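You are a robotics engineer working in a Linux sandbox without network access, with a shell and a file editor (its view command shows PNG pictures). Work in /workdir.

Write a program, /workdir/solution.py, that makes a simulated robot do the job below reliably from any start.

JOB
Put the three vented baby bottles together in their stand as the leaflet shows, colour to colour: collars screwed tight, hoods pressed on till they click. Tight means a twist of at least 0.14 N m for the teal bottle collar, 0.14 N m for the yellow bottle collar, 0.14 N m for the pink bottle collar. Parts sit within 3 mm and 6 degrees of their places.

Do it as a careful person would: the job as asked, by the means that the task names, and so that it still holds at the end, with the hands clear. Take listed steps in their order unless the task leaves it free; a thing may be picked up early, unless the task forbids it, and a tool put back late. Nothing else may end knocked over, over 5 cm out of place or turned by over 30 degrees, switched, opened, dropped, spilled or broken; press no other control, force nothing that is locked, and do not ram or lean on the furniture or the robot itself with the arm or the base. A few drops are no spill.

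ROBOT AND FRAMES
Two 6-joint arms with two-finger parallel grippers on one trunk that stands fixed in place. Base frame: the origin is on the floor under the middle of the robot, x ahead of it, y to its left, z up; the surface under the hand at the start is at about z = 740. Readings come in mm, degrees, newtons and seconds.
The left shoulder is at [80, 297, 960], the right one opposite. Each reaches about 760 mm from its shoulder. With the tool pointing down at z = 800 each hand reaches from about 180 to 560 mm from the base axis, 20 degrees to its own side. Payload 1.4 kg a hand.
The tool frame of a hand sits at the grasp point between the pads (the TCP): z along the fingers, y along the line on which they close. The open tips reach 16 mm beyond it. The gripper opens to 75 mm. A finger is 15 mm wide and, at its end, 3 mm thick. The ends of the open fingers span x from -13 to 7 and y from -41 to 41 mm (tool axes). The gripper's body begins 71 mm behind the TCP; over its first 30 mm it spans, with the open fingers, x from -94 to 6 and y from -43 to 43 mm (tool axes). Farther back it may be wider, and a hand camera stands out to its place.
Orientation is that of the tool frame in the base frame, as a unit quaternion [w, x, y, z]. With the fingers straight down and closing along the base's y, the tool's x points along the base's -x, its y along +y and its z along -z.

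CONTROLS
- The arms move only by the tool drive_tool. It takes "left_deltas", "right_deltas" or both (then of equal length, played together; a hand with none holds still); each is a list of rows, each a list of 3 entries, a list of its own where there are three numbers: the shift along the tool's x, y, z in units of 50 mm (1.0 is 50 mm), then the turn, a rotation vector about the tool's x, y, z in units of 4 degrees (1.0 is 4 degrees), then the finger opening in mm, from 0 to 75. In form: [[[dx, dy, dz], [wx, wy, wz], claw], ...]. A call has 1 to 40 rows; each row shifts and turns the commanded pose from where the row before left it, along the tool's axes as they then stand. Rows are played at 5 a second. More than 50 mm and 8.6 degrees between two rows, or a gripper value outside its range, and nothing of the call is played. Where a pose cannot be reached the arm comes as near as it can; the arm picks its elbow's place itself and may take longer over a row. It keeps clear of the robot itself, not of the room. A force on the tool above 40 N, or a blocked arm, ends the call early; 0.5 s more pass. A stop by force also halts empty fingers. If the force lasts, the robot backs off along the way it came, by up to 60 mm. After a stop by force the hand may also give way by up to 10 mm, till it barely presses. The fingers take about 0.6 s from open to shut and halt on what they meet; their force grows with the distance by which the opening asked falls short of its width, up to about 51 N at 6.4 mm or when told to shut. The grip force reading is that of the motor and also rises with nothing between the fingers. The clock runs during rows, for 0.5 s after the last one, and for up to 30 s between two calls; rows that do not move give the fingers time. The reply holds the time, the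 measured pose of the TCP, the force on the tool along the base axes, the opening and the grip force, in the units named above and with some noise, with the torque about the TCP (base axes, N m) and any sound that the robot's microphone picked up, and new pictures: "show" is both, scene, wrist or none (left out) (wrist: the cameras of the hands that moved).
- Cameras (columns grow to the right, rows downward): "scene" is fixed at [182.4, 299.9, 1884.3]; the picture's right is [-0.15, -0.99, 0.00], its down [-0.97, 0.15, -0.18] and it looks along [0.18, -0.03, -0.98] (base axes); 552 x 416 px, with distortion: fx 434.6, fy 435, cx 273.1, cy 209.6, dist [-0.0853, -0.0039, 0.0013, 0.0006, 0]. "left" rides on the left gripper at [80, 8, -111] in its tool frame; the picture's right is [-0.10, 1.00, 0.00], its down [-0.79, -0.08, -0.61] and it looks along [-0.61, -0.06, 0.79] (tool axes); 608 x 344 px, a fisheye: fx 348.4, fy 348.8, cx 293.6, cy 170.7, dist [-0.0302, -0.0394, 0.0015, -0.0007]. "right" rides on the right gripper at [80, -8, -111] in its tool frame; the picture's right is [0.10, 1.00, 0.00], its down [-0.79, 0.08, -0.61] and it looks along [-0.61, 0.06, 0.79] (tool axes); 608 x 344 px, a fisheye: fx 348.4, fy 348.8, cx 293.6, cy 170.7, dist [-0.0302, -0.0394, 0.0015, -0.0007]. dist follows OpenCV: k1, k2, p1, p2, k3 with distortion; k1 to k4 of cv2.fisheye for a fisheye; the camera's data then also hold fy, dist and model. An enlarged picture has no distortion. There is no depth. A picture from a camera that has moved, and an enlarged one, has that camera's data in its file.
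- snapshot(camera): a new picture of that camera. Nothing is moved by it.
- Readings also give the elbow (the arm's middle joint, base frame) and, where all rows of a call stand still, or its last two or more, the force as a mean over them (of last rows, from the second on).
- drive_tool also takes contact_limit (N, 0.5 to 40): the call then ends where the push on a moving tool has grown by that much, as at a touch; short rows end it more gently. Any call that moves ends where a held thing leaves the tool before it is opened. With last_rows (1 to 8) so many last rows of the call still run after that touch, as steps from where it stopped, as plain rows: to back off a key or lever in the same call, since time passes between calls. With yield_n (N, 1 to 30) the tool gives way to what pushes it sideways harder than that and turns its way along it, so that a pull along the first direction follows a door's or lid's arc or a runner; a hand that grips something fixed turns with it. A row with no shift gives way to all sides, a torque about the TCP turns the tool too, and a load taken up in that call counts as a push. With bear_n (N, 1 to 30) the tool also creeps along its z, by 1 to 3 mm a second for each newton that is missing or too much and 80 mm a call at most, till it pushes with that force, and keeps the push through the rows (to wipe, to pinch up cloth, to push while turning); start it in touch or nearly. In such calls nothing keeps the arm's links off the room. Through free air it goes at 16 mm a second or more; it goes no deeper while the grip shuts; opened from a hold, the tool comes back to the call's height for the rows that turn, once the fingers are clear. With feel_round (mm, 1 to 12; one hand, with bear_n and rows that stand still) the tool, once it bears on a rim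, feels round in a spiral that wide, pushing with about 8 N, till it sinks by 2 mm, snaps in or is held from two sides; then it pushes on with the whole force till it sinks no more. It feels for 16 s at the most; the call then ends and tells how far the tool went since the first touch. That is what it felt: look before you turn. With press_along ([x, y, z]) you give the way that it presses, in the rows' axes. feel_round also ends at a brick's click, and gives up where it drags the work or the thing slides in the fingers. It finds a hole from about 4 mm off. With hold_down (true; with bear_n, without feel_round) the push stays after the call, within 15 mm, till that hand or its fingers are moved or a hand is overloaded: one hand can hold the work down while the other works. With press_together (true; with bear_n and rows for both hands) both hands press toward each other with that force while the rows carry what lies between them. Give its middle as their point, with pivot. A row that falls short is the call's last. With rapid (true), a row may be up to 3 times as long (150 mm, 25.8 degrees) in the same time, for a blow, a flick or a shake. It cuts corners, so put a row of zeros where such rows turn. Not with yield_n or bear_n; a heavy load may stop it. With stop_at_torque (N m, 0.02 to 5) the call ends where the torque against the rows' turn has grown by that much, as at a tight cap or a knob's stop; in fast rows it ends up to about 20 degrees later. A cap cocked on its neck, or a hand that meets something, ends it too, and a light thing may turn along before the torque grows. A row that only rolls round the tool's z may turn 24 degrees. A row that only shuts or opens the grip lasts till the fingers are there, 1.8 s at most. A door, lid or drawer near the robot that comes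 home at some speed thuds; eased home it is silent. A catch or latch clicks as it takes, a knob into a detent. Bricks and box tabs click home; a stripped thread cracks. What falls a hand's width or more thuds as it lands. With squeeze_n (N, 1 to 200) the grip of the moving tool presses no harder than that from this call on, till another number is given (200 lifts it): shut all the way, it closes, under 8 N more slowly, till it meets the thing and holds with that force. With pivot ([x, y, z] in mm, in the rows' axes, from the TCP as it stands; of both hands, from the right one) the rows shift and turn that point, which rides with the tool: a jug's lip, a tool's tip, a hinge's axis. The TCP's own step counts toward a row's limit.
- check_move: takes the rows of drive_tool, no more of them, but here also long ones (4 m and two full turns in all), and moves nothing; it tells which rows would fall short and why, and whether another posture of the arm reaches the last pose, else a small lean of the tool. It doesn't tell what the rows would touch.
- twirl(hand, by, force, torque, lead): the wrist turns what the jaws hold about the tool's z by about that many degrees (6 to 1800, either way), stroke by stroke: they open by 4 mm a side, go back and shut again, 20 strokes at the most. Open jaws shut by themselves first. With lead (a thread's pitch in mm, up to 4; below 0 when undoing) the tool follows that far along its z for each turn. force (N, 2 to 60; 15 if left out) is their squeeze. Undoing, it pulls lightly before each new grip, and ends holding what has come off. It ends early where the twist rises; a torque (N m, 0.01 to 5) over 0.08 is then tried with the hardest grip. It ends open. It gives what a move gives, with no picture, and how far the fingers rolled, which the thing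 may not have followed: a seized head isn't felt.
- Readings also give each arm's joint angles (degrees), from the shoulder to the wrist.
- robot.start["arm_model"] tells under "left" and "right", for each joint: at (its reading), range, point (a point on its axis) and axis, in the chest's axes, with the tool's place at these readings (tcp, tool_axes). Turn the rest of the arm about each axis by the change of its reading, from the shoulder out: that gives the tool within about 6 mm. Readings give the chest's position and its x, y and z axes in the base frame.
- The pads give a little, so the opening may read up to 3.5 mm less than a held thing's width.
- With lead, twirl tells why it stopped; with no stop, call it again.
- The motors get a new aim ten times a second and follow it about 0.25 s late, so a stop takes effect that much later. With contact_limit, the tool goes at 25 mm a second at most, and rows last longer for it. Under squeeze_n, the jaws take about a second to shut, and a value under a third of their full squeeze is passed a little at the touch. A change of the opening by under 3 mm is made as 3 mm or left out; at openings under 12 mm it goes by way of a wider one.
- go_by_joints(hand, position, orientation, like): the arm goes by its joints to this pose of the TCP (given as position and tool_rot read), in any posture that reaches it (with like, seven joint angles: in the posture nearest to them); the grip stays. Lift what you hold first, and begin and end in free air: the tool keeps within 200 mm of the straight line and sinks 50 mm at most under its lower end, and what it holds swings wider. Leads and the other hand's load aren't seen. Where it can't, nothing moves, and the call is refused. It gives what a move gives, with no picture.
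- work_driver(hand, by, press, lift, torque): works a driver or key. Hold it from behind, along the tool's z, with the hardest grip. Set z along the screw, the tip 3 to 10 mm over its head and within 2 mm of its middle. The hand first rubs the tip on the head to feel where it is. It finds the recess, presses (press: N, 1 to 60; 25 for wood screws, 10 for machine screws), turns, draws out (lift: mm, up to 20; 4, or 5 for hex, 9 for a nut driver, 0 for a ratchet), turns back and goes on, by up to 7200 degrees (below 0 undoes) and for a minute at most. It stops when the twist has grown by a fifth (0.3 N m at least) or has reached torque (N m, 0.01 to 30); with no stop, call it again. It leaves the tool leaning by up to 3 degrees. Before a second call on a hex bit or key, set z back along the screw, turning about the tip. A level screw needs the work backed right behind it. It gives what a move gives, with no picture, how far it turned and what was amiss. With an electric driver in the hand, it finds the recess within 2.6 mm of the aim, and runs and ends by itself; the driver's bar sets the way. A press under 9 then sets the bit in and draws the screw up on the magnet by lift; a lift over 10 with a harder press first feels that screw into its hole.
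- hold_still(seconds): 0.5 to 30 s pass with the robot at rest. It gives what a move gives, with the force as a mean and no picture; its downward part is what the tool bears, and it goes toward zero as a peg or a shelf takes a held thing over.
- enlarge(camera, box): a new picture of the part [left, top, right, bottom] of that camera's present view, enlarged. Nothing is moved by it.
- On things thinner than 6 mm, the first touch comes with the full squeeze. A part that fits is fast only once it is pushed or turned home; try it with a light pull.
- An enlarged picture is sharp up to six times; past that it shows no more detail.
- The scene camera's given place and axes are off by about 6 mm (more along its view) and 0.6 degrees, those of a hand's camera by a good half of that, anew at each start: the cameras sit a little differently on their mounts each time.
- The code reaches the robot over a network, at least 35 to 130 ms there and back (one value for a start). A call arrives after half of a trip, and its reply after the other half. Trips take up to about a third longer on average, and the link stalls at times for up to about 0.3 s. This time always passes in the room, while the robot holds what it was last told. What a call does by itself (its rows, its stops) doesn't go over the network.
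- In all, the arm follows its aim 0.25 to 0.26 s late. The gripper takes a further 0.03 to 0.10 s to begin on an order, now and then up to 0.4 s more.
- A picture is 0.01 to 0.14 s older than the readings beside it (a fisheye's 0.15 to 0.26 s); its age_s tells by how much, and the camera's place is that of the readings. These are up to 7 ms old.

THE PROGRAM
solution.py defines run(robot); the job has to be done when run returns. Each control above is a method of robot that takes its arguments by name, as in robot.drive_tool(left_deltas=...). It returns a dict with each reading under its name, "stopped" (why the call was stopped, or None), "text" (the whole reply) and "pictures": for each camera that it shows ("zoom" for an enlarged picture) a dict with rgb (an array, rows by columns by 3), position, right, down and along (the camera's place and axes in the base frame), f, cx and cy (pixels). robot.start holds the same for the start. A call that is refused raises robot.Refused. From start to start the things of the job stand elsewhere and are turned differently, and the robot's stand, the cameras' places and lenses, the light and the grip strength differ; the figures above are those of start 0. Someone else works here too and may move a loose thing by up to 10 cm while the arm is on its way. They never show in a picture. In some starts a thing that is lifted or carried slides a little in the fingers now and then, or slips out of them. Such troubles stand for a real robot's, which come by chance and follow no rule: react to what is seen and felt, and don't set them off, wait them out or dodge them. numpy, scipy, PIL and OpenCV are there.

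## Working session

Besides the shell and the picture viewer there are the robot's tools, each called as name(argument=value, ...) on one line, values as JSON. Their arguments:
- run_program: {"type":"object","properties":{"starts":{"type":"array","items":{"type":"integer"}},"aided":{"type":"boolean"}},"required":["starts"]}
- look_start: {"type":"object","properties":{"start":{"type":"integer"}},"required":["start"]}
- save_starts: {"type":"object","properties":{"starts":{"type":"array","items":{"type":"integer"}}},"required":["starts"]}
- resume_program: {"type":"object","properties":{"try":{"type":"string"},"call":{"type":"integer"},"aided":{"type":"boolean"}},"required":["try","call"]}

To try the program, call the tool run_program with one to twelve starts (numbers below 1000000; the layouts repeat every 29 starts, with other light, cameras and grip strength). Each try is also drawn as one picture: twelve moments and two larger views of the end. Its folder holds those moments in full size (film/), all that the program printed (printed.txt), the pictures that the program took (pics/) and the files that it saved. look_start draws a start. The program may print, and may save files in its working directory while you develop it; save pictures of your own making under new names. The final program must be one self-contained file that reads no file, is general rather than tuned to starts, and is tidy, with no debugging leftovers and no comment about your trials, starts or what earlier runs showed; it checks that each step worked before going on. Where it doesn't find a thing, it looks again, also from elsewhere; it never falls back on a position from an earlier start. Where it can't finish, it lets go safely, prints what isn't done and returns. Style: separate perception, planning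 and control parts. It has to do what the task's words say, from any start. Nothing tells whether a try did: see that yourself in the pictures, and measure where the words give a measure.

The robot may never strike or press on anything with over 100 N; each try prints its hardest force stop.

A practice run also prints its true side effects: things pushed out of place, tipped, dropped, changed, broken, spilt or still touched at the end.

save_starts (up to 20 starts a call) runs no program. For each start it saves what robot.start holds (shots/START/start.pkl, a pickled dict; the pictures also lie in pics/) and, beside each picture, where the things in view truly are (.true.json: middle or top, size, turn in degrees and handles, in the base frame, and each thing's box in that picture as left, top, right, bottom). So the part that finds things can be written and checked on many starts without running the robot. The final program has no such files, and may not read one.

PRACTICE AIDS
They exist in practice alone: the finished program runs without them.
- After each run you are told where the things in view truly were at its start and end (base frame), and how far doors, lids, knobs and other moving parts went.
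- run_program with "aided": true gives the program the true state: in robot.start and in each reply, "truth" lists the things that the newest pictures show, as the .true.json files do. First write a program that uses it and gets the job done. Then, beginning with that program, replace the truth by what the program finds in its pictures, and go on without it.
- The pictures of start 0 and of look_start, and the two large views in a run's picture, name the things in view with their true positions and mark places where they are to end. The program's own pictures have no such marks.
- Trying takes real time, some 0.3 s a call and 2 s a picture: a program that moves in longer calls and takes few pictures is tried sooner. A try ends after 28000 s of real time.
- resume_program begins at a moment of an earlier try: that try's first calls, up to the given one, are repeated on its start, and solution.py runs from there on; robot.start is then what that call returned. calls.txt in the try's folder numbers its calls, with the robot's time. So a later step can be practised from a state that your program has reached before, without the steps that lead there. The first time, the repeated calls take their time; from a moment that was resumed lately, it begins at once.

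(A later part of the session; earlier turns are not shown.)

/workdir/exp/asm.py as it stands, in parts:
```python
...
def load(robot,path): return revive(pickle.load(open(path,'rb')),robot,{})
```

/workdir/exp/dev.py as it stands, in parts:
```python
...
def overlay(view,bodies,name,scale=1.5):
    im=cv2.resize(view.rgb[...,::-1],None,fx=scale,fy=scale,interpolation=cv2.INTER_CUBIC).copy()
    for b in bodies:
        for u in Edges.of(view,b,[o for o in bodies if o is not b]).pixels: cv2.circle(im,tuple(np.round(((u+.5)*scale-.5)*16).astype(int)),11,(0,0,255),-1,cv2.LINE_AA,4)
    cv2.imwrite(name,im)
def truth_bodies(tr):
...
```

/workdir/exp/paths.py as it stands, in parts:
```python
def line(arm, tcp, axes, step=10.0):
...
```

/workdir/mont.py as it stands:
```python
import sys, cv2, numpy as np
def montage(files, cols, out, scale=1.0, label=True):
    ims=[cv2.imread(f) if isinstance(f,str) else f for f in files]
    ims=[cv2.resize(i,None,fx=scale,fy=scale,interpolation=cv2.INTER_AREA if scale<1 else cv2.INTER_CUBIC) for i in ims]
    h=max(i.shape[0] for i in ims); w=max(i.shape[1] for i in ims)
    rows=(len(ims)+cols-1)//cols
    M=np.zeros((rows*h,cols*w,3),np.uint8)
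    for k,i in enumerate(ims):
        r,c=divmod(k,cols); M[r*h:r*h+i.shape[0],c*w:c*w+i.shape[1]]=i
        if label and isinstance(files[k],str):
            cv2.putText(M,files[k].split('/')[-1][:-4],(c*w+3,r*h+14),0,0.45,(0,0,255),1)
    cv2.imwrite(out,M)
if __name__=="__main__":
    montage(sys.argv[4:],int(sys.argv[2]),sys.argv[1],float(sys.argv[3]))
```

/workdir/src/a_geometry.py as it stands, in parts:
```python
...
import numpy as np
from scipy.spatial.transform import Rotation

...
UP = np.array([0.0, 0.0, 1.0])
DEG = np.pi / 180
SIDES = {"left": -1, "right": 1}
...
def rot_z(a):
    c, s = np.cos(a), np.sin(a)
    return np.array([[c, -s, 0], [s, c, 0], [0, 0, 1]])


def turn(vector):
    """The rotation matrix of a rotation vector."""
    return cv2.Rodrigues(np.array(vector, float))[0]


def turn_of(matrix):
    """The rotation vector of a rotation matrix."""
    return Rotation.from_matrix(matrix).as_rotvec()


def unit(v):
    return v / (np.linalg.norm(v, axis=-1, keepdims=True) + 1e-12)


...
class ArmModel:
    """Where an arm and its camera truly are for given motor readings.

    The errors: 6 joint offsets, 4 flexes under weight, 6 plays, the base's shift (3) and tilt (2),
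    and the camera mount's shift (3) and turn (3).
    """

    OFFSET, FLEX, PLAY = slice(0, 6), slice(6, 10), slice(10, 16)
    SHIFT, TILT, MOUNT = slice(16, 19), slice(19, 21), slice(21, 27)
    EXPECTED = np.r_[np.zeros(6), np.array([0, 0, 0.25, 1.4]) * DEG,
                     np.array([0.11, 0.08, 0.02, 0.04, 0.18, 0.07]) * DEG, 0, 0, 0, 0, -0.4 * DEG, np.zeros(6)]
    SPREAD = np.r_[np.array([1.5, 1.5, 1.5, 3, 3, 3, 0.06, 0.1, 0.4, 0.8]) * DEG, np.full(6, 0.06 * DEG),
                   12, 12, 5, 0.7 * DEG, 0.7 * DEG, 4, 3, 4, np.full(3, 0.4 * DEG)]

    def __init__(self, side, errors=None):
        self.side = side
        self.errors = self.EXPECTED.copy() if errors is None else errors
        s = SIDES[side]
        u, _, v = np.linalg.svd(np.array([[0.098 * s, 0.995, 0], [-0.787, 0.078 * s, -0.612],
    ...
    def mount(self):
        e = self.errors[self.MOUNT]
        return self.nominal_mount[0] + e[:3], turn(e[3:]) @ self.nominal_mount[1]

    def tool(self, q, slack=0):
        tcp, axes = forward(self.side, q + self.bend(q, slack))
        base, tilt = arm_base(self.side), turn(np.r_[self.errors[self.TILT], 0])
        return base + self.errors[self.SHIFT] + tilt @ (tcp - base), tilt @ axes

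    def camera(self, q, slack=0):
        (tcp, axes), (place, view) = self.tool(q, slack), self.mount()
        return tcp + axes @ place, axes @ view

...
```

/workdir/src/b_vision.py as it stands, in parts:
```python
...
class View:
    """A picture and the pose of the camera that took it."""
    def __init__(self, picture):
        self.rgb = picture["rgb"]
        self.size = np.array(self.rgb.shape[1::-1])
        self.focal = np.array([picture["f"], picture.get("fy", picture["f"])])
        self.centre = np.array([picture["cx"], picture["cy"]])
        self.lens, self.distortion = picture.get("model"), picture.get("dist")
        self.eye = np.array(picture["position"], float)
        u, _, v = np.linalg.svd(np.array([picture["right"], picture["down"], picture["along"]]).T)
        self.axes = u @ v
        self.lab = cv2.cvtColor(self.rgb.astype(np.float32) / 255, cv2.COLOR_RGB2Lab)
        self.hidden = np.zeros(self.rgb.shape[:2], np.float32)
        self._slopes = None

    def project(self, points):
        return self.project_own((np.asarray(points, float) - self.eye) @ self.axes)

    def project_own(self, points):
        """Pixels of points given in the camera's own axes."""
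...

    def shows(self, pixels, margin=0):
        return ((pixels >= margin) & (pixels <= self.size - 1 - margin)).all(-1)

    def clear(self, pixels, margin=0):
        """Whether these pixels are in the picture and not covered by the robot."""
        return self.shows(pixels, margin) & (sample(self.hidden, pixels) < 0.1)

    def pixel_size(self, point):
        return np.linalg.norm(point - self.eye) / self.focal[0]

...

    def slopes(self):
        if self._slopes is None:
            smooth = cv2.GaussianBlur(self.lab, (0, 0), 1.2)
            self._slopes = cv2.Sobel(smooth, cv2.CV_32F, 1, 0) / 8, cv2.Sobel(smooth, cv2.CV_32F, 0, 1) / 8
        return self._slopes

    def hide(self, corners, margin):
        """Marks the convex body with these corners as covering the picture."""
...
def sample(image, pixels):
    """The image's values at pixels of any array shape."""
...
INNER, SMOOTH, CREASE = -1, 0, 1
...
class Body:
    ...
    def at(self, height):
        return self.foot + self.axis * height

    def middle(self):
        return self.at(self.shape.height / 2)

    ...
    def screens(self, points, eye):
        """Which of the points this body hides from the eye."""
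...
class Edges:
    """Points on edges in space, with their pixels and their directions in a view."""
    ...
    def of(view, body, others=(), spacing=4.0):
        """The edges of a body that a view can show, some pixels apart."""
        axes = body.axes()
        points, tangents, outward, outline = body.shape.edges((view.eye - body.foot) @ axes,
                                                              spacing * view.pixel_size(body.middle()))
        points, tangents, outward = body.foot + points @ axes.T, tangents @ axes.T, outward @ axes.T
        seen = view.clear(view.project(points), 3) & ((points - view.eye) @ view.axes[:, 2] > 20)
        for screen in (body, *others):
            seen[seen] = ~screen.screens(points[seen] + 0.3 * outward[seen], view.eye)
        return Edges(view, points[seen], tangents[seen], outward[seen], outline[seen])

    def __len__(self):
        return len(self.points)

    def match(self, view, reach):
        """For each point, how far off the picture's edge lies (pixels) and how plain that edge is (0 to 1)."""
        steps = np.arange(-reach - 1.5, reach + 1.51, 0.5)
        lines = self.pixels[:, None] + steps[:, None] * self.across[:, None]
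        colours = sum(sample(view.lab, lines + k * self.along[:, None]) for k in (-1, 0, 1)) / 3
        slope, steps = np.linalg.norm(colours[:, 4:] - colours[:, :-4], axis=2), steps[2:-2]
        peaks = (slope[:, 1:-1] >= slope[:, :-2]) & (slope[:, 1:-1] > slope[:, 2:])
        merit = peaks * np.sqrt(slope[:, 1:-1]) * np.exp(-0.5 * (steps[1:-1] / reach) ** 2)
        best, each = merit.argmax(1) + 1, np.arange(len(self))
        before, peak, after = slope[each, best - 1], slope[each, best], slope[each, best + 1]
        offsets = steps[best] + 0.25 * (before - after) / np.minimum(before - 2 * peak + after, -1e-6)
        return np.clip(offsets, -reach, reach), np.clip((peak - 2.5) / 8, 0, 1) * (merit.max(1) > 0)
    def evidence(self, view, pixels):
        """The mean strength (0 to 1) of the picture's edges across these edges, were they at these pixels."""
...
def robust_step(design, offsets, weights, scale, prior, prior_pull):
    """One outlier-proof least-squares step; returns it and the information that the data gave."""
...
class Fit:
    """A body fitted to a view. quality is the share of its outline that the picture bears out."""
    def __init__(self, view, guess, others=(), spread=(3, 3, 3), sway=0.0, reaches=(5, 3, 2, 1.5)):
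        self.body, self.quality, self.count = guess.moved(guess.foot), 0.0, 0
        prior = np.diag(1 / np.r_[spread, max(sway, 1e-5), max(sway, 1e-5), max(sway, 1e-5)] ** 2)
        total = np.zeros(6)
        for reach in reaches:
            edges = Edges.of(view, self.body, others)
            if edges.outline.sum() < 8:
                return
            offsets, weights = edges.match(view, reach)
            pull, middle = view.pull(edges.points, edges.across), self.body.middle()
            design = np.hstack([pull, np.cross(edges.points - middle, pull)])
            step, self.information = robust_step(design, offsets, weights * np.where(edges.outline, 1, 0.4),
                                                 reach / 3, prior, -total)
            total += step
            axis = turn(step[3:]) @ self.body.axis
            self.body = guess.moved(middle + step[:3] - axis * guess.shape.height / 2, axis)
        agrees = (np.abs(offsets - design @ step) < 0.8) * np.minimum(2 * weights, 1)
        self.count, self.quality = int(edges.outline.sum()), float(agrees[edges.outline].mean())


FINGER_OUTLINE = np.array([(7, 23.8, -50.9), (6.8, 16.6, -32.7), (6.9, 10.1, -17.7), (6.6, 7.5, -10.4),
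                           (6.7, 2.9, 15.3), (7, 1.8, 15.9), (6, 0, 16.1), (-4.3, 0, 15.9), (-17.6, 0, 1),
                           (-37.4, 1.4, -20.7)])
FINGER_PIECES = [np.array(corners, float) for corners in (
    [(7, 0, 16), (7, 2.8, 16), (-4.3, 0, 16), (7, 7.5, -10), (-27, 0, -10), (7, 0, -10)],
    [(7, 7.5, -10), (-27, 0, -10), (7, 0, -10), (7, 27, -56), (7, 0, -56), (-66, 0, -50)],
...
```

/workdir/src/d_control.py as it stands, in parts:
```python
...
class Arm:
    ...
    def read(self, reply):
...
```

```bash
cd /workdir && python3 - <<'EOF'
s=open('src/b_vision.py').read()
s=s[:s.index("FINGER_OUTLINE =")]
s=s.replace('''        self.hidden = np.zeros(self.rgb.shape[:2], np.float32)
''','''        self.hidden = np.zeros(self.rgb.shape[:2], np.float32)
''')
s=s.replace('''    def shows(self''','''    def shift(self, step):
        self.eye, self.axes = self.eye + step[:3], turn(step[3:]) @ self.axes

    def shows(self''')
s+='''def mosaic(tiles):
    """One picture put together from enlarged pictures of the same camera."""
    f = min(tile["f"] for tile in tiles)
    corners = np.array([(np.array(corner) - [tile["cx"], tile["cy"]]) * f / tile["f"] for tile in tiles
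                        for corner in ((0, 0), tile["rgb"].shape[1::-1])])
    centre, size = -corners.min(0), np.ptp(corners, axis=0).astype(int)
    rgb = np.zeros((size[1], size[0], 3), np.uint8)
    for tile in tiles:
        scale = f / tile["f"]
        warp = np.c_[np.eye(2) * scale, centre - np.array([tile["cx"], tile["cy"]]) * scale]
        cv2.warpAffine(tile["rgb"], warp, tuple(size), rgb, cv2.INTER_LINEAR, cv2.BORDER_TRANSPARENT)
    return dict(tiles[0], rgb=rgb, f=f, cx=centre[0], cy=centre[1])


FINGER_OUTLINE = np.array([(7, 23.8, -50.9), (6.8, 16.6, -32.7), (6.9, 10.1, -17.7), (6.6, 7.5, -10.4),
                           (6.7, 2.9, 15.3), (7, 1.8, 15.9), (6, 0, 16.1), (-4.3, 0, 15.9), (-17.6, 0, 1),
                           (-37.4, 1.4, -20.7)])
FINGER_PIECES = [np.array(corners, float) for corners in (
    [(7, 0, 16), (7, 2.8, 16), (-4.3, 0, 16), (7, 7.5, -10), (-27, 0, -10), (7, 0, -10)],
    [(7, 7.5, -10), (-27, 0, -10), (7, 0, -10), (7, 27, -56), (7, 0, -56), (-66, 0, -50)],
    [(8, 28, -54), (8, -50, -62), (-92, -50, -62), (-92, 28, -54), (8, 28, -90), (8, -50, -90)])]


def hide_fingers(view, tcp, axes, gap):
    for side in (-1, 1):
        for piece in FINGER_PIECES:
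            view.hide(tcp + ((piece + [0, gap / 2, 0]) * [1, side, 1]) @ axes.T, 3)


def fit_mount(view, gap):
    """Moves a view that is posed in its tool's frame until the open fingers fit; returns the information gained."""
    sides = [(a + (b - a) * t, b - a) for a, b in zip(FINGER_OUTLINE, FINGER_OUTLINE[1:])
             for t in np.arange(0.8, np.linalg.norm(b - a), 1.6) / np.linalg.norm(b - a)]
    points, tangents = np.array(sides).transpose(1, 0, 2) + [[[0, gap / 2, 0]], [[0, 0, 0]]]
    points, tangents = np.vstack([points, points * [1, -1, 1]]), unit(np.vstack([tangents, tangents * [1, -1, 1]]))
    prior, total = np.diag(1 / ArmModel.SPREAD[ArmModel.MOUNT] ** 2), np.zeros(6)
    for reach in (20, 14, 10, 6, 4, 2, 2):
        edges = Edges(view, points, tangents, tangents, np.ones(len(points), bool))
        offsets, weights = edges.match(view, reach)
        step, information = robust_step(view.leverage(edges), offsets, weights * view.shows(edges.pixels, 3),
                                        reach / 3, prior, -total)
        view.shift(step)
        total += step
    return information
'''
s=s.replace('''    def slopes(self):''','''    def leverage(self, edges):
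        """How far each edge's pixel moves across the edge for a shift and a turn of the camera."""
        pull = self.pull(edges.points, edges.across)
        return -np.hstack([pull, np.cross(edges.points - self.eye, pull)])

    def slopes(self):''')
open('src/b_vision.py','w').write(s)
EOF
cat > src/d_atlas.py <<'EOF'


# ======================================================================================
# Perception, part 3: one filter for the errors of arms and cameras and the parts' places.
# ======================================================================================

def register(view, bodies, doubt, prior):
    """Corrects the pose of a view by the bodies in it; doubt is the angle by which they may seem off."""
    def all_edges(spacing):
        found = [Edges.of(view, body, bodies, spacing) for body in bodies]
        return Edges.joined([edges.only(edges.outline) for edges in found])

    if doubt > 0.35 * DEG:
        edges = all_edges(5)
        edges = edges.only(np.unique(np.linspace(0, len(edges) - 1, 250).astype(int)))
        best, sweep = (0, view.axes), np.arange(-20, 21) * 0.4 * DEG
        sweep = sweep[np.abs(sweep) <= 3 * doubt]
        for roll in sweep[np.abs(np.arange(len(sweep)) - len(sweep) // 2) % 4 == 0]:
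            turns = np.array(list(itertools.product(sweep, sweep, [roll])))
            choices = view.axes @ Rotation.from_rotvec(turns).as_matrix()
            merits = edges.evidence(view, view.project_own((edges.points - view.eye) @ choices))
            best = max(best, (merits.max(), choices[merits.argmax()]), key=lambda choice: choice[0])
        view.axes = best[1]
    total = np.zeros(6)
    for reach in (10, 8, 6, 4, 3, 2) if doubt > 0.7 * DEG else (4, 2):
        edges = all_edges(6)
        if len(edges) < 10:
            return
        step, _ = robust_step(view.leverage(edges), *edges.match(view, reach), reach / 3, 4 * prior, -total)
        view.shift(step)
        total += step


class Atlas:
    """A Kalman filter over the scene camera's error, both arms' errors and the foot of every known part."""

    COLUMNS = {"scene": np.arange(6), "left": np.arange(6, 33), "right": np.arange(33, 60)}
    JITTER = np.diag(np.r_[np.full(3, 0.3), np.full(3, 0.1 * DEG)] ** 2)
    DRIFT = np.r_[np.array([0.03, 0.03, 0.03, 0.05, 0.05, 0.05]) * DEG, np.zeros(21)]

    def __init__(self):
        self.models = {side: ArmModel(side) for side in SIDES}
        self.state = np.r_[np.zeros(6), ArmModel.EXPECTED, ArmModel.EXPECTED]
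        self.covariance = np.diag(np.r_[7, 7, 9, np.full(3, 0.6 * DEG), ArmModel.SPREAD, ArmModel.SPREAD] ** 2)
        self.bodies = []

    def columns(self, body):
        return 60 + 3 * self.bodies.index(body) + np.arange(3)

    def add(self, body, spread=(30, 30, 0.3)):
        self.bodies.append(body)
        self.state = np.r_[self.state, body.foot]
        self.covariance = np.pad(self.covariance, (0, 3))
        self.loosen(body, spread)

    def remove(self, body):
        columns = self.columns(body)
        self.state = np.delete(self.state, columns)
        self.covariance = np.delete(np.delete(self.covariance, columns, 0), columns, 1)
        self.bodies.remove(body)

    def loosen(self, body, spread):
        columns = self.columns(body)
        self.covariance[columns, columns] += np.square(spread)

    def adopt(self, state, covariance):
        self.state, self.covariance = state, (covariance + covariance.T) / 2
        for side, model in self.models.items():
            model.errors = state[self.COLUMNS[side]]
        for body, foot in zip(self.bodies, state[60:].reshape(-1, 3)):
            body.foot = foot.copy()

    def learn_mount(self, side, picture, gap):
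        """Takes the hand camera's place on its gripper from the outline of the open fingers."""
        model, view, columns = self.models[side], View(picture), self.COLUMNS[side][ArmModel.MOUNT]
        view.eye, view.axes = model.mount()
        information = fit_mount(view, gap)
        seen = np.r_[view.eye - model.nominal_mount[0], turn_of(view.axes @ model.nominal_mount[1].T)]
        noise = 4 * np.linalg.inv(information + 1e-4 * np.eye(6)) + self.JITTER
        gain = self.covariance[:, columns] @ np.linalg.inv(self.covariance[np.ix_(columns, columns)] + noise)
        self.adopt(self.state + gain @ (seen - self.state[columns]), self.covariance - gain @ self.covariance[columns])

    def sight_lines(self, camera, bodies, state):
        """The bodies' middles in a camera's axes, and how they follow the state and the camera's pose."""
        columns = self.COLUMNS[camera.name]
        eye, axes = camera.pose(state[columns])
        nudged = [camera.pose(state[columns] + 1e-5 * e) for e in np.eye(len(columns))]
        by_errors = np.array([np.r_[e - eye, turn_of(a @ axes.T)] for e, a in nudged]).T / 1e-5
        rays = np.array([state[self.columns(body)] + body.middle() - body.foot - eye for body in bodies])
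        by_pose = np.vstack([axes.T @ np.hstack([-np.eye(3), np.cross(np.eye(3), ray)]) for ray in rays])
        by_state = np.zeros((len(by_pose), len(state)))
        by_state[:, columns] = by_pose @ by_errors
        for k, body in enumerate(bodies):
            by_state[3 * k:3 * k + 3, self.columns(body)] = axes.T
        return (rays @ axes).ravel(), by_state, by_pose, by_errors

    def landmarks(self, view):
        shown = [body for body in self.bodies if view.shows(view.project(body.middle()), -15)
                 and (body.middle() - view.eye) @ view.axes[:, 2] > 40]
        return sorted(shown, key=lambda body: np.linalg.norm(body.middle() - view.eye))

    def orient(self, view, camera):
        """Finds the pose of a new view from the known parts in it."""
        columns, bodies = self.COLUMNS[camera.name], self.landmarks(view)[:12]
        if camera.name in SIDES:
            self.covariance[columns, columns] += self.DRIFT ** 2
        if bodies:
            rays, by_state, _, by_errors = self.sight_lines(camera, bodies, self.state)
            spreads = np.diag(by_state @ self.covariance @ by_state.T).reshape(-1, 3)[:, :2].mean(1)
            doubt = np.median(np.sqrt(spreads) / np.linalg.norm(rays.reshape(-1, 3), axis=1))
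            prior = by_errors @ self.covariance[np.ix_(columns, columns)] @ by_errors.T + 9 * self.JITTER
            register(view, bodies, doubt, np.linalg.inv(prior))

    def learn(self, view, camera, most=10):
        """Updates everything from an oriented view; returns the parts that it shows where they were thought."""
        fits = {body: Fit(view, body, [other for other in self.bodies if other is not body], (3, 3, 3),
                          reaches=(4, 2, 1.5)) for body in self.landmarks(view)[:most]}
        bodies = [body for body, fit in fits.items() if fit.quality > 0.55 and fit.count >= 14]
        while bodies:
            seen = np.ravel([(fits[body].body.middle() - view.eye) @ view.axes for body in bodies])
            noise = block_diag(*(view.axes.T @ fits[body].scatter(view) @ view.axes for body in bodies))
            state = self.state
            for _ in range(2):
                rays, by_state, by_pose, _ = self.sight_lines(camera, bodies, state)
                surprise = seen - rays + by_state @ (state - self.state)
                weight = np.linalg.inv(by_state @ self.covariance @ by_state.T + by_pose @ self.JITTER @ by_pose.T + noise)
                gain = self.covariance @ by_state.T @ weight
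                state = self.state + gain @ surprise
            pulls = (weight @ surprise).reshape(-1, 3)
            oddness = [pull @ np.linalg.solve(weight[3 * k:3 * k + 3, 3 * k:3 * k + 3], pull)
                       for k, pull in enumerate(pulls)]
            if max(oddness) < 25:
                self.adopt(state, self.covariance - gain @ by_state @ self.covariance)
                break
            del bodies[int(np.argmax(oddness))]
        view.eye, view.axes = camera.pose(self.state[self.COLUMNS[camera.name]])
        return bodies


class SceneCamera:
    name = "scene"

    def __init__(self, view):
        self.eye, self.axes = view.eye, view.axes

    def pose(self, errors):
        return self.eye + errors[:3], turn(errors[3:]) @ self.axes


class HandCamera:
    def __init__(self, side, q, slack):
        self.name, self.q, self.slack, self.model = side, q, slack, ArmModel(side)

    def pose(self, errors):
        self.model.errors = errors
        return self.model.camera(self.q, self.slack)
EOF
python3 - <<'EOF'
s=open('/workdir/src/b_vision.py').read()
s=s.replace('''    def __len__(self):
        return len(self.points)
''','''    def __len__(self):
        return len(self.points)

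    def only(self, chosen):
        part = copy.copy(self)
        vars(part).update({name: values[chosen] for name, values in vars(self).items()})
        return part

    @staticmethod
    def joined(parts):
        whole = copy.copy(parts[0])
        vars(whole).update({name: np.concatenate([vars(part)[name] for part in parts]) for name in vars(whole)})
        return whole
''')
s=s.replace('''        for screen in (body, *others):
''','''        for screen in {body, *others}:
''')
s=s.replace('''        self.count, self.quality = int(edges.outline.sum()), float(agrees[edges.outline].mean())
''','''        self.count, self.quality = int(edges.outline.sum()), float(agrees[edges.outline].mean())

    def scatter(self, view):
        """The covariance of the fitted middle: what the edges leave open plus what the shape may be off."""
        ray = self.body.middle() - view.eye
        return (np.linalg.inv(self.information[:3, :3] + 1e-3 * np.eye(3)) / self.quality ** 2
                + np.outer(ray, ray) * 0.008 ** 2 + np.eye(3) * (0.15 + 0.3 * view.pixel_size(view.eye + ray)) ** 2)
''')
open('/workdir/src/b_vision.py','w').write(s)
s=open('/workdir/src/a_geometry.py').read()
s=s.replace("from scipy.spatial.transform","from scipy.linalg import block_diag\nfrom scipy.spatial.transform")
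open('/workdir/src/a_geometry.py','w').write(s)
EOF
cat > tmp/off.py <<'EOF'
import sys,glob,pickle,time; sys.path.insert(0,'/workdir')
from mont import montage
for f in sorted(glob.glob('/workdir/src/[a-d]_*.py')):
    if 'd_control' not in f: exec(compile(open(f).read(),f,'exec'))
exec(open('/workdir/exp/dev.py').read())
SURV={int(f.split('start')[1].split('/')[0]):f for f in sorted(glob.glob('/workdir/runs/02[34]_start*/survey.pkl'))}
def survey(i): return pickle.load(open(SURV[i],'rb'))
def draw(view,bodies,scale=1.0):
    overlay(view,bodies,'/workdir/tmp/_o.png',scale); return cv2.imread('/workdir/tmp/_o.png')
def tbodies(D):
    T=list(D['truth'].values()); B=truth_bodies([t for t in T if t['tilt']<3]); return B
EOF
mv src/d_control.py old/
cat > tmp/t1.py <<'EOF'
exec(open('/workdir/tmp/off.py').read())
ims=[]; OUT={}
for i in sorted(SURV):
    D=survey(i); at=Atlas(); t0=time.time()
    for b in tbodies(D): at.add(b,(.4,.4,.3))
    v=View(mosaic(D['scene'])); cam=SceneCamera(v); at.orient(v,cam); got=at.learn(v,cam,18); print('start',i,'scene',v.size,len(got),at.state[:3],at.state[3:6]/DEG,'%.1fs'%(time.time()-t0)); OUT[i]=[(v.eye,v.axes,None)]
    for w in D['wrist']:
        t0=time.time(); at.learn_mount(w['side'],w['pic'],w['gap']); cam=HandCamera(w['side'],w['q'],w['slack']); v=View(w['pic']); m=at.models[w['side']]
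        v.eye,v.axes=m.camera(w['q'],w['slack']); e0,a0=v.eye,v.axes; hide_fingers(v,*m.tool(w['q'],w['slack']),w['gap']); at.orient(v,cam); e1,a1=v.eye,v.axes; got=at.learn(v,cam)
        OUT[i].append((v.eye,v.axes,v.hidden>0))
        if '-v' in sys.argv: print('  ',w['side'][0],len(got),'/',len(at.landmarks(v)),'moved',v.eye-e0,turn_of(v.axes@a0.T)/DEG,'reg',v.eye-e1,'%.2f'%(np.linalg.norm(turn_of(v.axes@a1.T))/DEG),'%.1fs'%(time.time()-t0))
        else: print(' %s%d(%.1f,%.2f)'%(w['side'][0],len(got),np.linalg.norm(v.eye-e0),np.linalg.norm(turn_of(v.axes@a0.T))/DEG),end='')
        if i==0: ims.append(draw(v,at.bodies)[::-1,::-1].copy())
    print()
    for s in SIDES: e=at.models[s].errors; print('    ',s[0],'off',e[:6]/DEG,'base',e[16:19],e[19:21]/DEG,'mount',e[21:24],e[24:]/DEG)
montage(ims,3,'/workdir/tmp/m.png'); pickle.dump(OUT,open('/workdir/tmp/poses.pkl','wb'))
EOF
python3 tmp/t1.py
```

```text
start 0 scene [1224  791] 18 [ 1.5  -4.62 -0.99] [-0.34  0.05  0.44] 0.3s
 l9(4.2,2.41) l10(2.0,0.20) l8(1.4,0.39) l9(0.8,0.19) l9(0.1,0.07) r9(7.4,4.69) r6(2.2,0.42) r7(0.9,0.39) r8(0.8,0.18)
     l off [-0.28  0.46  0.16 -1.07 -1.99  1.28] base [-3.82 -4.26  0.83] [-0.06 -0.87] mount [ 3.89  0.5  -1.89] [-0.21 -0.42 -0.08]
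     r off [ 0.53  0.54  0.32  2.75  1.71 -1.33] base [14.99  2.79 -0.2 ] [-0.35 -0.4 ] mount [ 4.9  -0.44 -5.89] [ 0.08  0.13 -0.12]
start 2 scene [1125  800] 17 [ 0.01  3.9  -2.89] [ 0.62 -0.04  0.85] 0.2s
 l9(3.5,3.43) l8(1.4,0.44) l10(0.8,0.37) l7(0.4,0.06) l8(0.2,0.07) r9(3.3,1.90) r8(1.9,0.58) r7(0.8,0.15) r8(0.1,0.06)
     l off [-0.34  0.72  0.5   1.91 -2.28  0.69] base [10.28 -3.12 -0.42] [-0.12 -1.08] mount [-1.41 -0.79  1.66] [-0.22 -0.11  0.07]
     r off [ 0.81  0.22  0.   -0.93  1.7   0.43] base [-2.81  1.17 -1.21] [ 0.12 -1.12] mount [ 0.19 -0.7   2.05] [0.19 0.22 0.03]
start 3 scene [1156  800] 18 [-0.88 -0.47 -2.58] [-0.29 -0.4   0.1 ] 0.2s
 l9(7.5,4.04) l9(2.8,0.19) l7(2.1,0.39) l6(0.6,0.17) l9(0.3,0.08) r10(2.0,2.54) r7(0.6,0.32) r6(0.6,0.12) r9(0.4,0.09)
     l off [ 1.06 -0.11  0.49  2.93  2.15  0.67] base [14.35  0.56 -0.53] [ 0.24 -0.14] mount [-1.87 -4.21  3.63] [-0.03  0.17  0.37]
     r off [-0.35 -0.06  0.19  0.04 -2.23  1.4 ] base [ 2.02 -2.74 -0.37] [-0.35 -0.49] mount [ 2.54  2.63 -3.93] [-0.22  0.25 -0.06]
start 5 scene [1555 1166] 17 [-0.53 -0.34  4.6 ] [-0.31 -0.29  0.45] 0.4s
 l7(5.5,3.20) l9(2.8,0.27) l7(2.3,0.10) l8(0.7,0.17) l10(0.4,0.17) r9(3.4,1.92) r10(1.1,0.38) r7(1.3,0.13) r9(0.4,0.09)
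     l off [ 0.96 -0.14  0.31 -0.31  2.57  2.93] base [ 1.01  0.24 -1.02] [ 0.24 -0.78] mount [4.16 2.53 4.88] [-0.07 -0.08  0.12]
     r off [-0.2  -0.1   0.03 -0.28 -1.47 -1.47] base [-0.67 -0.58 -2.02] [-0.27 -0.82] mount [ 2.31 -2.37  3.62] [-0.02 -0.13  0.06]
start 6 scene [1209  799] 18 [-3.88 -1.81  7.53] [-0.37  0.   -0.18] 0.2s
 l6(14.3,6.69) l9(1.6,0.53) l8(3.2,0.61) l9(0.4,0.19) l8(0.3,0.14) r9(4.2,2.38) r9(1.1,0.16) r7(0.3,0.22) r9(0.3,0.17)
     l off [-0.04  1.21  0.58  4.84 -0.13 -0.69] base [24.   1.6 -0. ] [-0.02 -0.85] mount [ 0.33 -1.66  2.04] [-0.11  0.05 -0.01]
     r off [ 0.1  -0.34  0.02 -1.67  0.11  1.59] base [-6.1  -1.44 -0.27] [-0.07 -0.32] mount [-1.69 -1.17  2.44] [-0.22 -0.27  0.13]
start 10 scene [1058  800] 11 [-0.86 -1.94  6.81] [-0.08  0.24 -0.29] 0.2s
 l8(6.1,2.82) l6(1.3,0.27) l9(1.5,0.14) l9(1.5,0.19) l9(0.7,0.03) r9(7.1,3.75) r9(1.7,0.35) r7(1.3,0.45) r9(0.3,0.07)
     l off [ 0.95  0.32 -0.16  2.61  1.71  0.37] base [ 9.85 -0.07 -2.56] [ 0.31 -0.75] mount [ 0.52 -1.42 -3.34] [ 0.26 -0.11 -0.  ]
     r off [-0.39  0.36  0.12  1.48 -2.22 -2.89] base [ 8.54 -0.86 -1.53] [-0.21 -0.91] mount [ 3.77 -2.09  0.84] [ 0.19 -0.29 -0.09]
start 11 scene [1417  800] 7 [-1.92  0.29  0.99] [ 0.05  0.44 -0.26] 0.4s
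 l8(2.3,2.02) l8(1.9,0.56) l8(0.9,0.20) l6(0.8,0.07) l8(0.2,0.11) r8(10.0,5.56) r9(1.4,0.57) r5(0.8,0.38) r8(0.8,0.16)
     l off [ 0.05  0.72  0.19  0.98 -1.8   0.64] base [ 5.53 -3.56 -0.7 ] [-0.13 -1.17] mount [1.99 1.25 2.95] [ 0.13  0.04 -0.22]
     r off [ 0.8   0.75  0.36  1.39  1.54 -4.3 ] base [ 9.22  2.3  -0.65] [ 0.05 -1.14] mount [-2.88 -0.06  5.28] [-0.06 -0.03 -0.02]
start 14 scene [1327  803] 11 [0.01 1.97 2.69] [-0.14  0.62 -0.09] 0.2s
 l9(5.0,2.49) l7(0.7,0.11) l9(1.6,0.29) l6(0.3,0.07) l10(0.4,0.20) r9(7.2,5.32) r9(3.5,0.43) r8(0.7,0.34) r9(1.4,0.13)
     l off [ 0.53  0.28  0.19  1.12  0.3  -1.25] base [ 5.14  0.48 -0.02] [-0.02 -0.7 ] mount [ 0.53  2.62 -5.17] [ 0.14 -0.29 -0.36]
     r off [-0.08  0.39  0.3   4.02 -0.09  2.77] base [18.89 -2.21 -3.28] [ 0.33 -0.77] mount [ 7.2  -0.43 -4.12] [-0.34 -0.37  0.11]
start 17 scene [1555 1167] 18 [-1.7  -2.4   0.34] [ 0.54  0.65 -0.54] 0.4s
 l9(1.5,1.42) l8(0.9,0.32) l9(2.4,0.47) l8(1.0,0.12) l10(0.2,0.08) r9(3.5,2.07) r9(1.3,0.66) r8(1.2,0.14) r9(0.7,0.16)
     l off [ 0.03  0.53  0.1   0.51 -0.91  1.27] base [ 2.77 -2.61 -0.7 ] [-0.15 -1.01] mount [2.47 7.21 3.45] [-0.25 -0.28 -0.2 ]
     r off [ 0.63  0.54 -0.14  0.55  0.77 -1.27] base [ 3.44  0.56 -1.81] [-0.15 -1.23] mount [-1.05 -1.48  2.78] [-0.03 -0.3  -0.06]
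```

```bash
cd /workdir && sed -i 's/0, 0, 0, 0, -0.4 \* DEG/0, 0, 0, 0, -0.8 * DEG/' src/a_geometry.py && cat > tmp/t2.py <<'EOF'
exec(open('/workdir/tmp/off.py').read())
P=pickle.load(open('/workdir/tmp/poses.pkl','rb')); S={}; tabs=[]
rng=np.random.default_rng(0)
def surf(b,view,lo,hi,n=150,shrink=1.5):
    c=b.shape.corners; k=[i for i in range(len(c)-1) if b.shape.kinds[i]!=INNER and b.shape.kinds[i+1]!=INNER and lo<=c[i,1] and c[i+1,1]<=hi and c[i,1]<=hi and c[i+1,1]>=lo]
    w=np.array([np.linalg.norm(b.shape.sides[i])*c[i,0] for i in k]); i=rng.choice(k,n*3,p=w/w.sum()); rh=c[i]+b.shape.sides[i]*rng.uniform(.1,.9,(len(i),1)); a=rng.uniform(0,6.283,len(i))
    o=np.c_[np.cos(a),np.sin(a),0*a]; p=b.foot+rh[:,:1]*o+rh[:,1:]*UP; nn=b.shape.normals[i][:,:1]*o+b.shape.normals[i][:,1:]*UP
    ok=(unit(view.eye-p)*nn).sum(1)>.55; return p[ok],nn[ok]
for i in sorted(SURV):
    D=survey(i); B=tbodies(D)
    for k,pic in enumerate([mosaic(D['scene'])]+[w['pic'] for w in D['wrist']]):
        v=View(pic); v.eye,v.axes,h=P[i][k]
        if h is not None: v.hidden=h.astype(np.float32)
        lg=np.log(v.rgb.astype(np.float32)+8)
        g=np.array([(x,y,740) for x in range(250,650,12) for y in range(-350,600,12)],float); u=v.project(g); ok=v.clear(u,2)&((g-v.eye)@v.axes[:,2]>0); c=sample(lg,u[ok]); c=c[c[:,2]-c[:,0]>.15]; tab=np.median(c,0); tabs.append(tab)
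        S.setdefault('table',[]).append(c[rng.integers(len(c),size=300)]-tab)
        for b in B:
            if not v.clear(v.project(b.middle()),10): continue
            if Fit(v,b,B,reaches=(2,)).quality<.7: continue
            p,n=surf(b,v,*{'bottle':(2,74.5),'well':(7,32),'vent':(66,90)}.get(b.kind,(0,100)))
            ok=v.clear(v.project(p),2)
            for o in B: ok[ok]=~o.screens(p[ok]+n[ok]*.5,v.eye)
            S.setdefault((b.kind+' '+(b.colour or '')) if b.kind!='bottle' else 'bottle',[]).append(sample(lg,v.project(p[ok]))-tab)
            if b.kind=='bottle' and np.linalg.norm(b.foot-v.eye)/v.focal[0]<1.3:
                d=unit((v.eye-b.foot)*[1,1,0]); S.setdefault('ring '+b.colour,[]).append(sample(lg,v.project(np.array([b.at(76.8)+26.2*rot_z(a)@d for a in np.linspace(-.7,.7,9)])))-tab)
S={k:np.vstack(x) for k,x in S.items()}; pickle.dump(S,open('/workdir/tmp/cols.pkl','wb'))
tabs=np.array(tabs); print('table rgb',np.exp(np.percentile(tabs,[0,50,100],axis=0))-8,'r-g',np.percentile(tabs[:,0]-tabs[:,1],[0,5,50,95,100]),'b-g',np.percentile(tabs[:,2]-tabs[:,1],[0,5,50,95,100]))
im=np.full((800,1600,3),255,np.uint8)
for k,c in sorted(S.items(),key=lambda kv:-len(kv[1])):
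    f=np.c_[c[:,0]-c[:,1],c[:,2]-c[:,1],c.max(1)]; print('%-14s'%k,len(c),*[np.percentile(f[:,j],[5,25,50,75,95]) for j in range(3)])
    col={'teal':(160,160,0),'yellow':(0,200,220),'pink':(180,80,255)}.get(k.split()[-1],{'vent':(255,100,0),'teat':(0,80,160),'bottle':(150,150,150),'table':(60,0,0)}.get(k.split()[0]))
    for x in f[rng.integers(len(f),size=1500)]:
        cv2.circle(im,(int(400+x[0]*170),int(250-x[1]*170)),1,col,-1); cv2.circle(im,(int(1200+x[0]*170),int(500-x[2]*200)),1,col,-1)
cv2.imwrite('/workdir/tmp/m.png',im)
EOF
python3 tmp/t2.py
```

```text
table rgb [[ 41.44  49.62  51.77]
 [ 64.97  80.49  95.69]
 [ 96.79 114.   142.  ]] r-g [-0.28 -0.26 -0.2  -0.14 -0.12] b-g [-0.02  0.02  0.13  0.2   0.22]
table          27000 [-0.15 -0.01  0.01  0.02  0.06] [-0.12 -0.01  0.    0.01  0.03] [-0.41 -0.12  0.02  0.16  0.45]
teat           22727 [0.31 0.38 0.44 0.49 0.54] [-0.92 -0.78 -0.71 -0.62 -0.48] [0.28 0.65 0.85 1.   1.2 ]
bottle         10443 [0.15 0.18 0.22 0.24 0.3 ] [-0.27 -0.22 -0.2  -0.15 -0.05] [0.56 0.78 0.94 1.21 1.46]
collar yellow  8918 [0.28 0.36 0.41 0.46 0.53] [-1.81 -1.45 -1.18 -0.99 -0.72] [-0.26  0.39  0.72  1.01  1.2 ]
vent           7679 [-0.34 -0.25 -0.2  -0.15 -0.05] [-0.02  0.07  0.12  0.16  0.22] [-0.04  0.32  0.49  0.66  0.89]
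well teal      7614 [-0.81 -0.68 -0.6  -0.44 -0.17] [-0.36 -0.24 -0.21 -0.18 -0.16] [-1.03 -0.49 -0.15  0.14  0.5 ]
well yellow    7467 [0.3  0.4  0.45 0.5  0.58] [-1.72 -1.42 -1.3  -1.12 -0.67] [-0.09  0.34  0.61  0.83  1.11]
collar pink    7144 [0.52 0.66 0.78 0.9  1.07] [-0.04 -0.02  0.01  0.07  0.13] [-0.13  0.31  0.71  0.95  1.14]
collar teal    6578 [-1.1  -0.88 -0.63 -0.49 -0.35] [-0.25 -0.21 -0.19 -0.17 -0.12] [-1.02 -0.44 -0.04  0.31  0.52]
hood teal      6290 [-0.45 -0.36 -0.29 -0.23 -0.11] [-0.23 -0.2  -0.18 -0.16 -0.13] [-0.41  0.15  0.47  0.65  0.83]
hood pink      6207 [0.4  0.53 0.62 0.67 0.72] [-0.11 -0.08 -0.06 -0.03  0.  ] [0.21 0.65 0.91 1.06 1.26]
well pink      6188 [0.53 0.73 0.84 0.92 1.07] [-0.11 -0.03  0.01  0.03  0.07] [-0.17  0.35  0.62  0.83  1.08]
hood yellow    5222 [0.24 0.31 0.36 0.39 0.43] [-1.06 -0.95 -0.89 -0.8  -0.62] [0.25 0.72 0.94 1.11 1.35]
ring yellow    387 [0.22 0.32 0.37 0.41 0.51] [-1.2  -0.99 -0.82 -0.59 -0.26] [0.26 0.64 0.9  1.03 1.25]
ring pink      171 [0.31 0.49 0.61 0.71 0.84] [-0.17 -0.08 -0.04 -0.02  0.01] [0.3  0.64 0.87 1.05 1.23]
ring teal      117 [-0.64 -0.57 -0.42 -0.12  0.22] [-0.28 -0.23 -0.2  -0.14 -0.12] [-0.2   0.18  0.41  0.61  0.87]
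```

View /workdir/tmp/m.png

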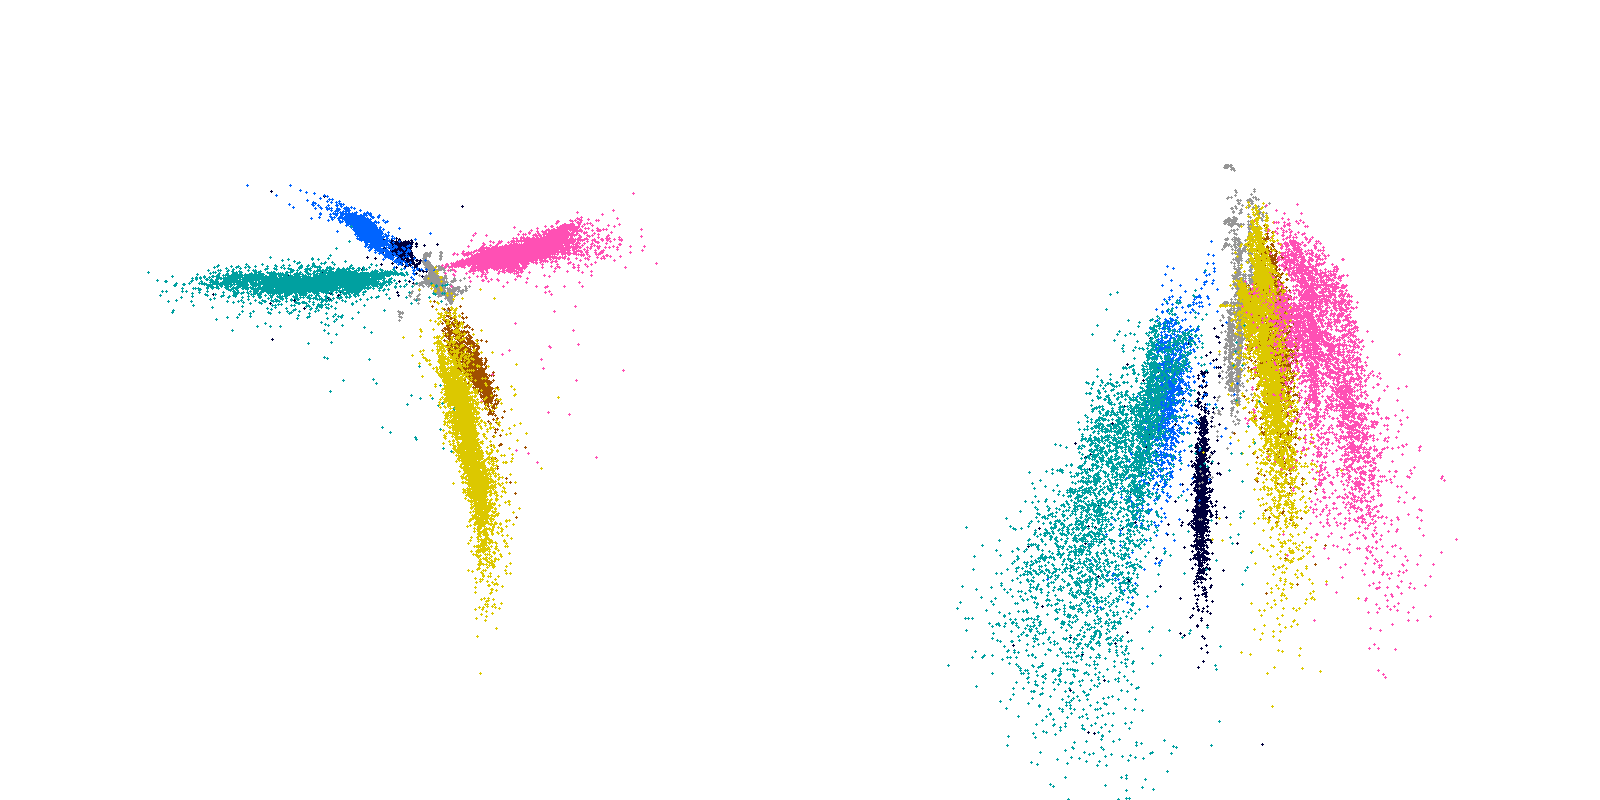

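```bash
cd /workdir && cat > tmp/t3.py <<'EOF'
exec(open('/workdir/tmp/off.py').read())
P=pickle.load(open('/workdir/tmp/poses.pkl','rb')); ims=[]
for i in (0,2,3,5,6,11,14,17):
    D=survey(i); v=View(mosaic(D['scene'])); v.eye,v.axes,_=P[i][0]
    X,Y=np.meshgrid(np.arange(1000,100,-2.5),np.arange(850,-700,-2.5),indexing='ij'); u=v.project(np.stack([X,Y,0*X+740],-1)); im=(sample(v.rgb,u)*v.shows(u)[...,None])[...,::-1].astype(np.uint8).copy()
    for x in range(200,1000,200): cv2.putText(im,str(x),(0,int((1000-x)/2.5)+4),0,.35,(0,0,255)); cv2.line(im,(25,int((1000-x)/2.5)),(35,int((1000-x)/2.5)),(0,0,255))
    for y in range(-600,850,200): cv2.putText(im,str(y),(int((850-y)/2.5)-10,355),0,.35,(0,0,255))
    cv2.putText(im,'start %d'%i,(40,15),0,.5,(0,0,255)); ims.append(im)
montage(ims,3,'/workdir/tmp/m.png')
EOF
python3 tmp/t3.py
```

```text
(no output)
```

View /workdir/tmp/m.png

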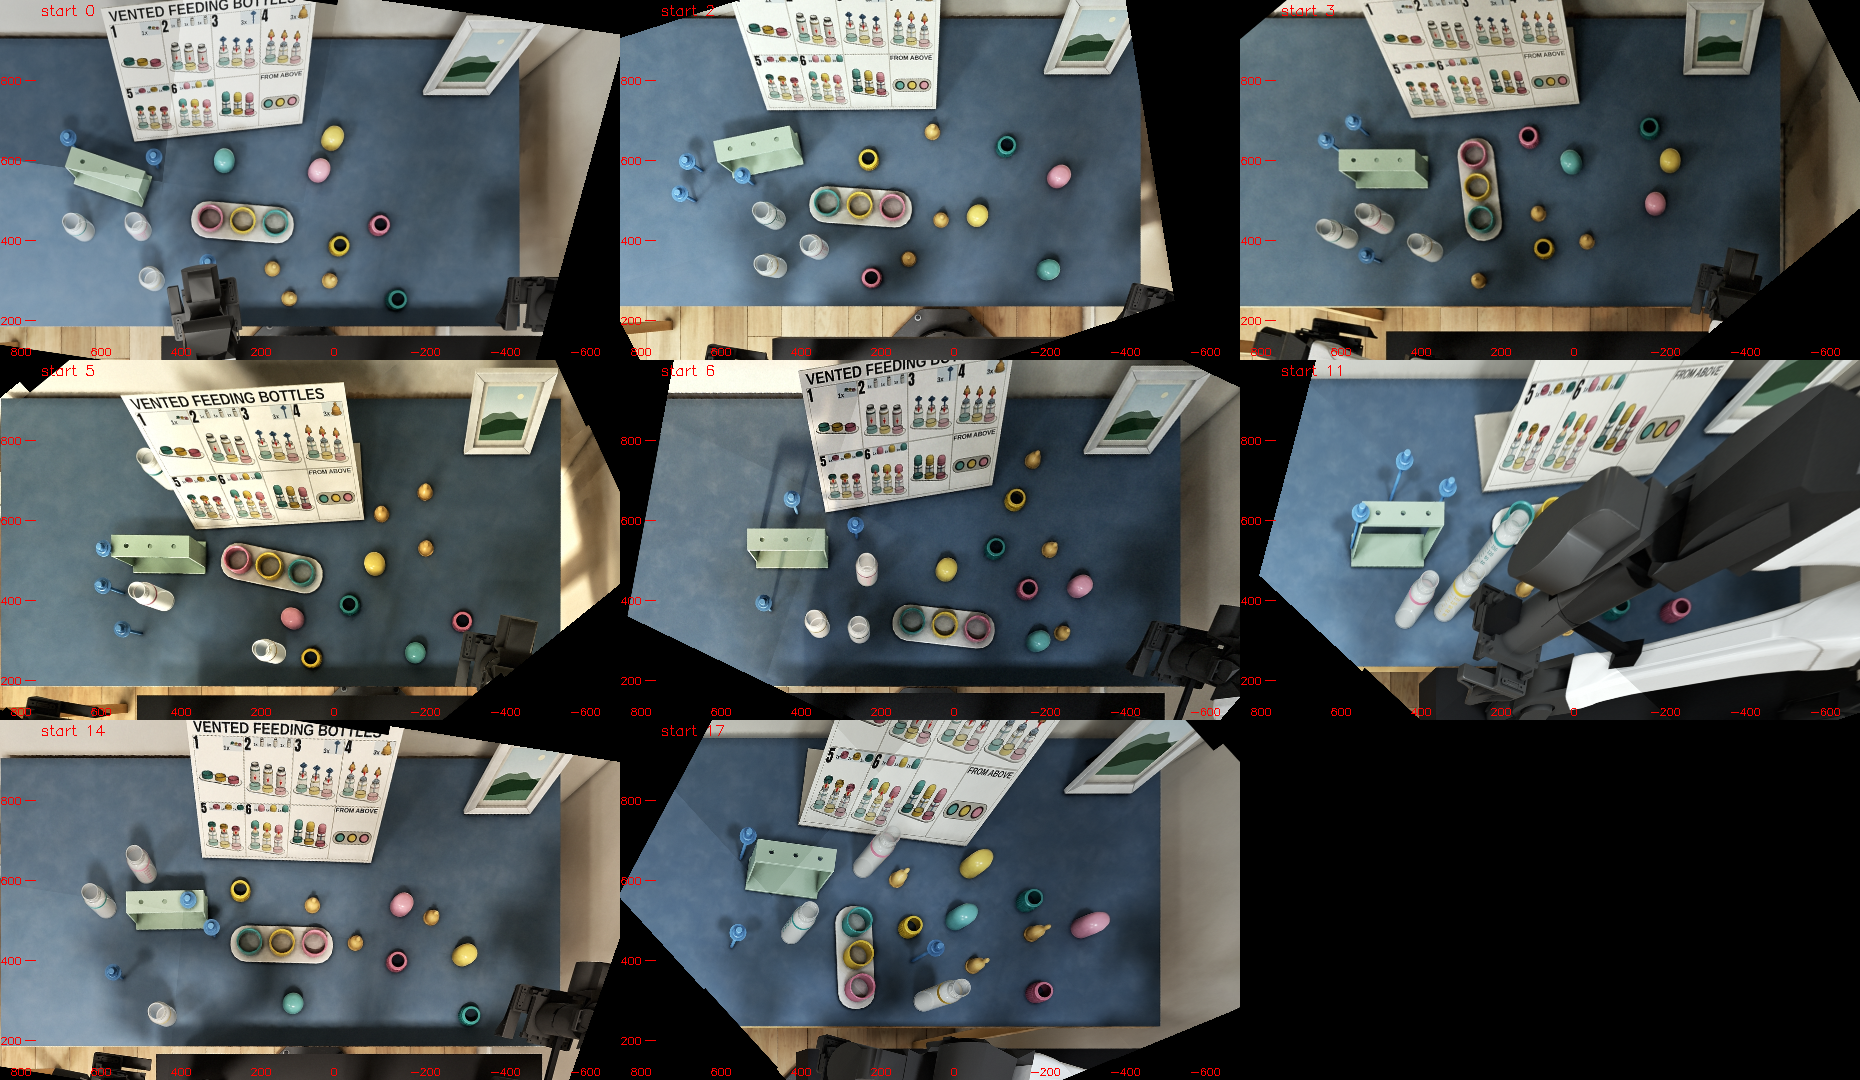

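```bash
cd /workdir && cat > tmp/t4.py <<'EOF'
exec(open('/workdir/tmp/off.py').read())
from scipy.optimize import least_squares
P=pickle.load(open('/workdir/tmp/poses.pkl','rb')); ims=[]
for i,c in ((6,(520,425,780)),(10,(580,430,780)),(17,(610,410,780)),(11,(520,520,780))):
    D=survey(i); v=View(mosaic(D['scene'])); v.eye,v.axes,_=P[i][0]; u=v.project(np.array(c,float)).astype(int); r=int(140/v.pixel_size(np.array(c,float)))
    im=cv2.getRectSubPix(v.rgb,(2*r+1,2*r+1),tuple(map(float,u))); s=480/(2*r+1); im=cv2.resize(im,(480,480),interpolation=cv2.INTER_CUBIC)[...,::-1].copy()
    lg=np.log(im[...,::-1].astype(float)+8).reshape(-1,3); g=lg[(lg[:,1]-lg[:,0]>.04)&(lg[:,1]-lg[:,2]>.08)]; print(i,np.percentile(g[:,0]-g[:,1],[10,50,90]),np.percentile(g[:,2]-g[:,1],[10,50,90]))
    x,y,yaw={6:(519,424,0),10:(577,425,-4),17:(612,413,-8),11:(520,520,0)}[i]
    def rect(L,W,h):
        pts=np.array([(a*W/2,b*L/2,h) for a,b in ((1,1),(1,-1),(-1,-1),(-1,1))])@rot_z(yaw*DEG).T+[x,y,740]; cv2.polylines(im,[np.round(((v.project(pts)-u+r+.5)*s-.5)*16).astype(np.int32)],True,(0,0,255),1,cv2.LINE_AA,4)
    rect(180,40,82); rect(196,76,3); ims.append(im)
montage(ims,4,'/workdir/tmp/m.png')
EOF
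python3 tmp/t4.py
```

```text
6 [-0.11 -0.07 -0.05] [-0.21 -0.15 -0.12]
10 [-0.12 -0.06 -0.05] [-0.28 -0.22 -0.14]
17 [-0.18 -0.14 -0.13] [-0.12 -0.1  -0.08]
11 [-0.21 -0.15 -0.12] [-0.14 -0.09 -0.08]
```

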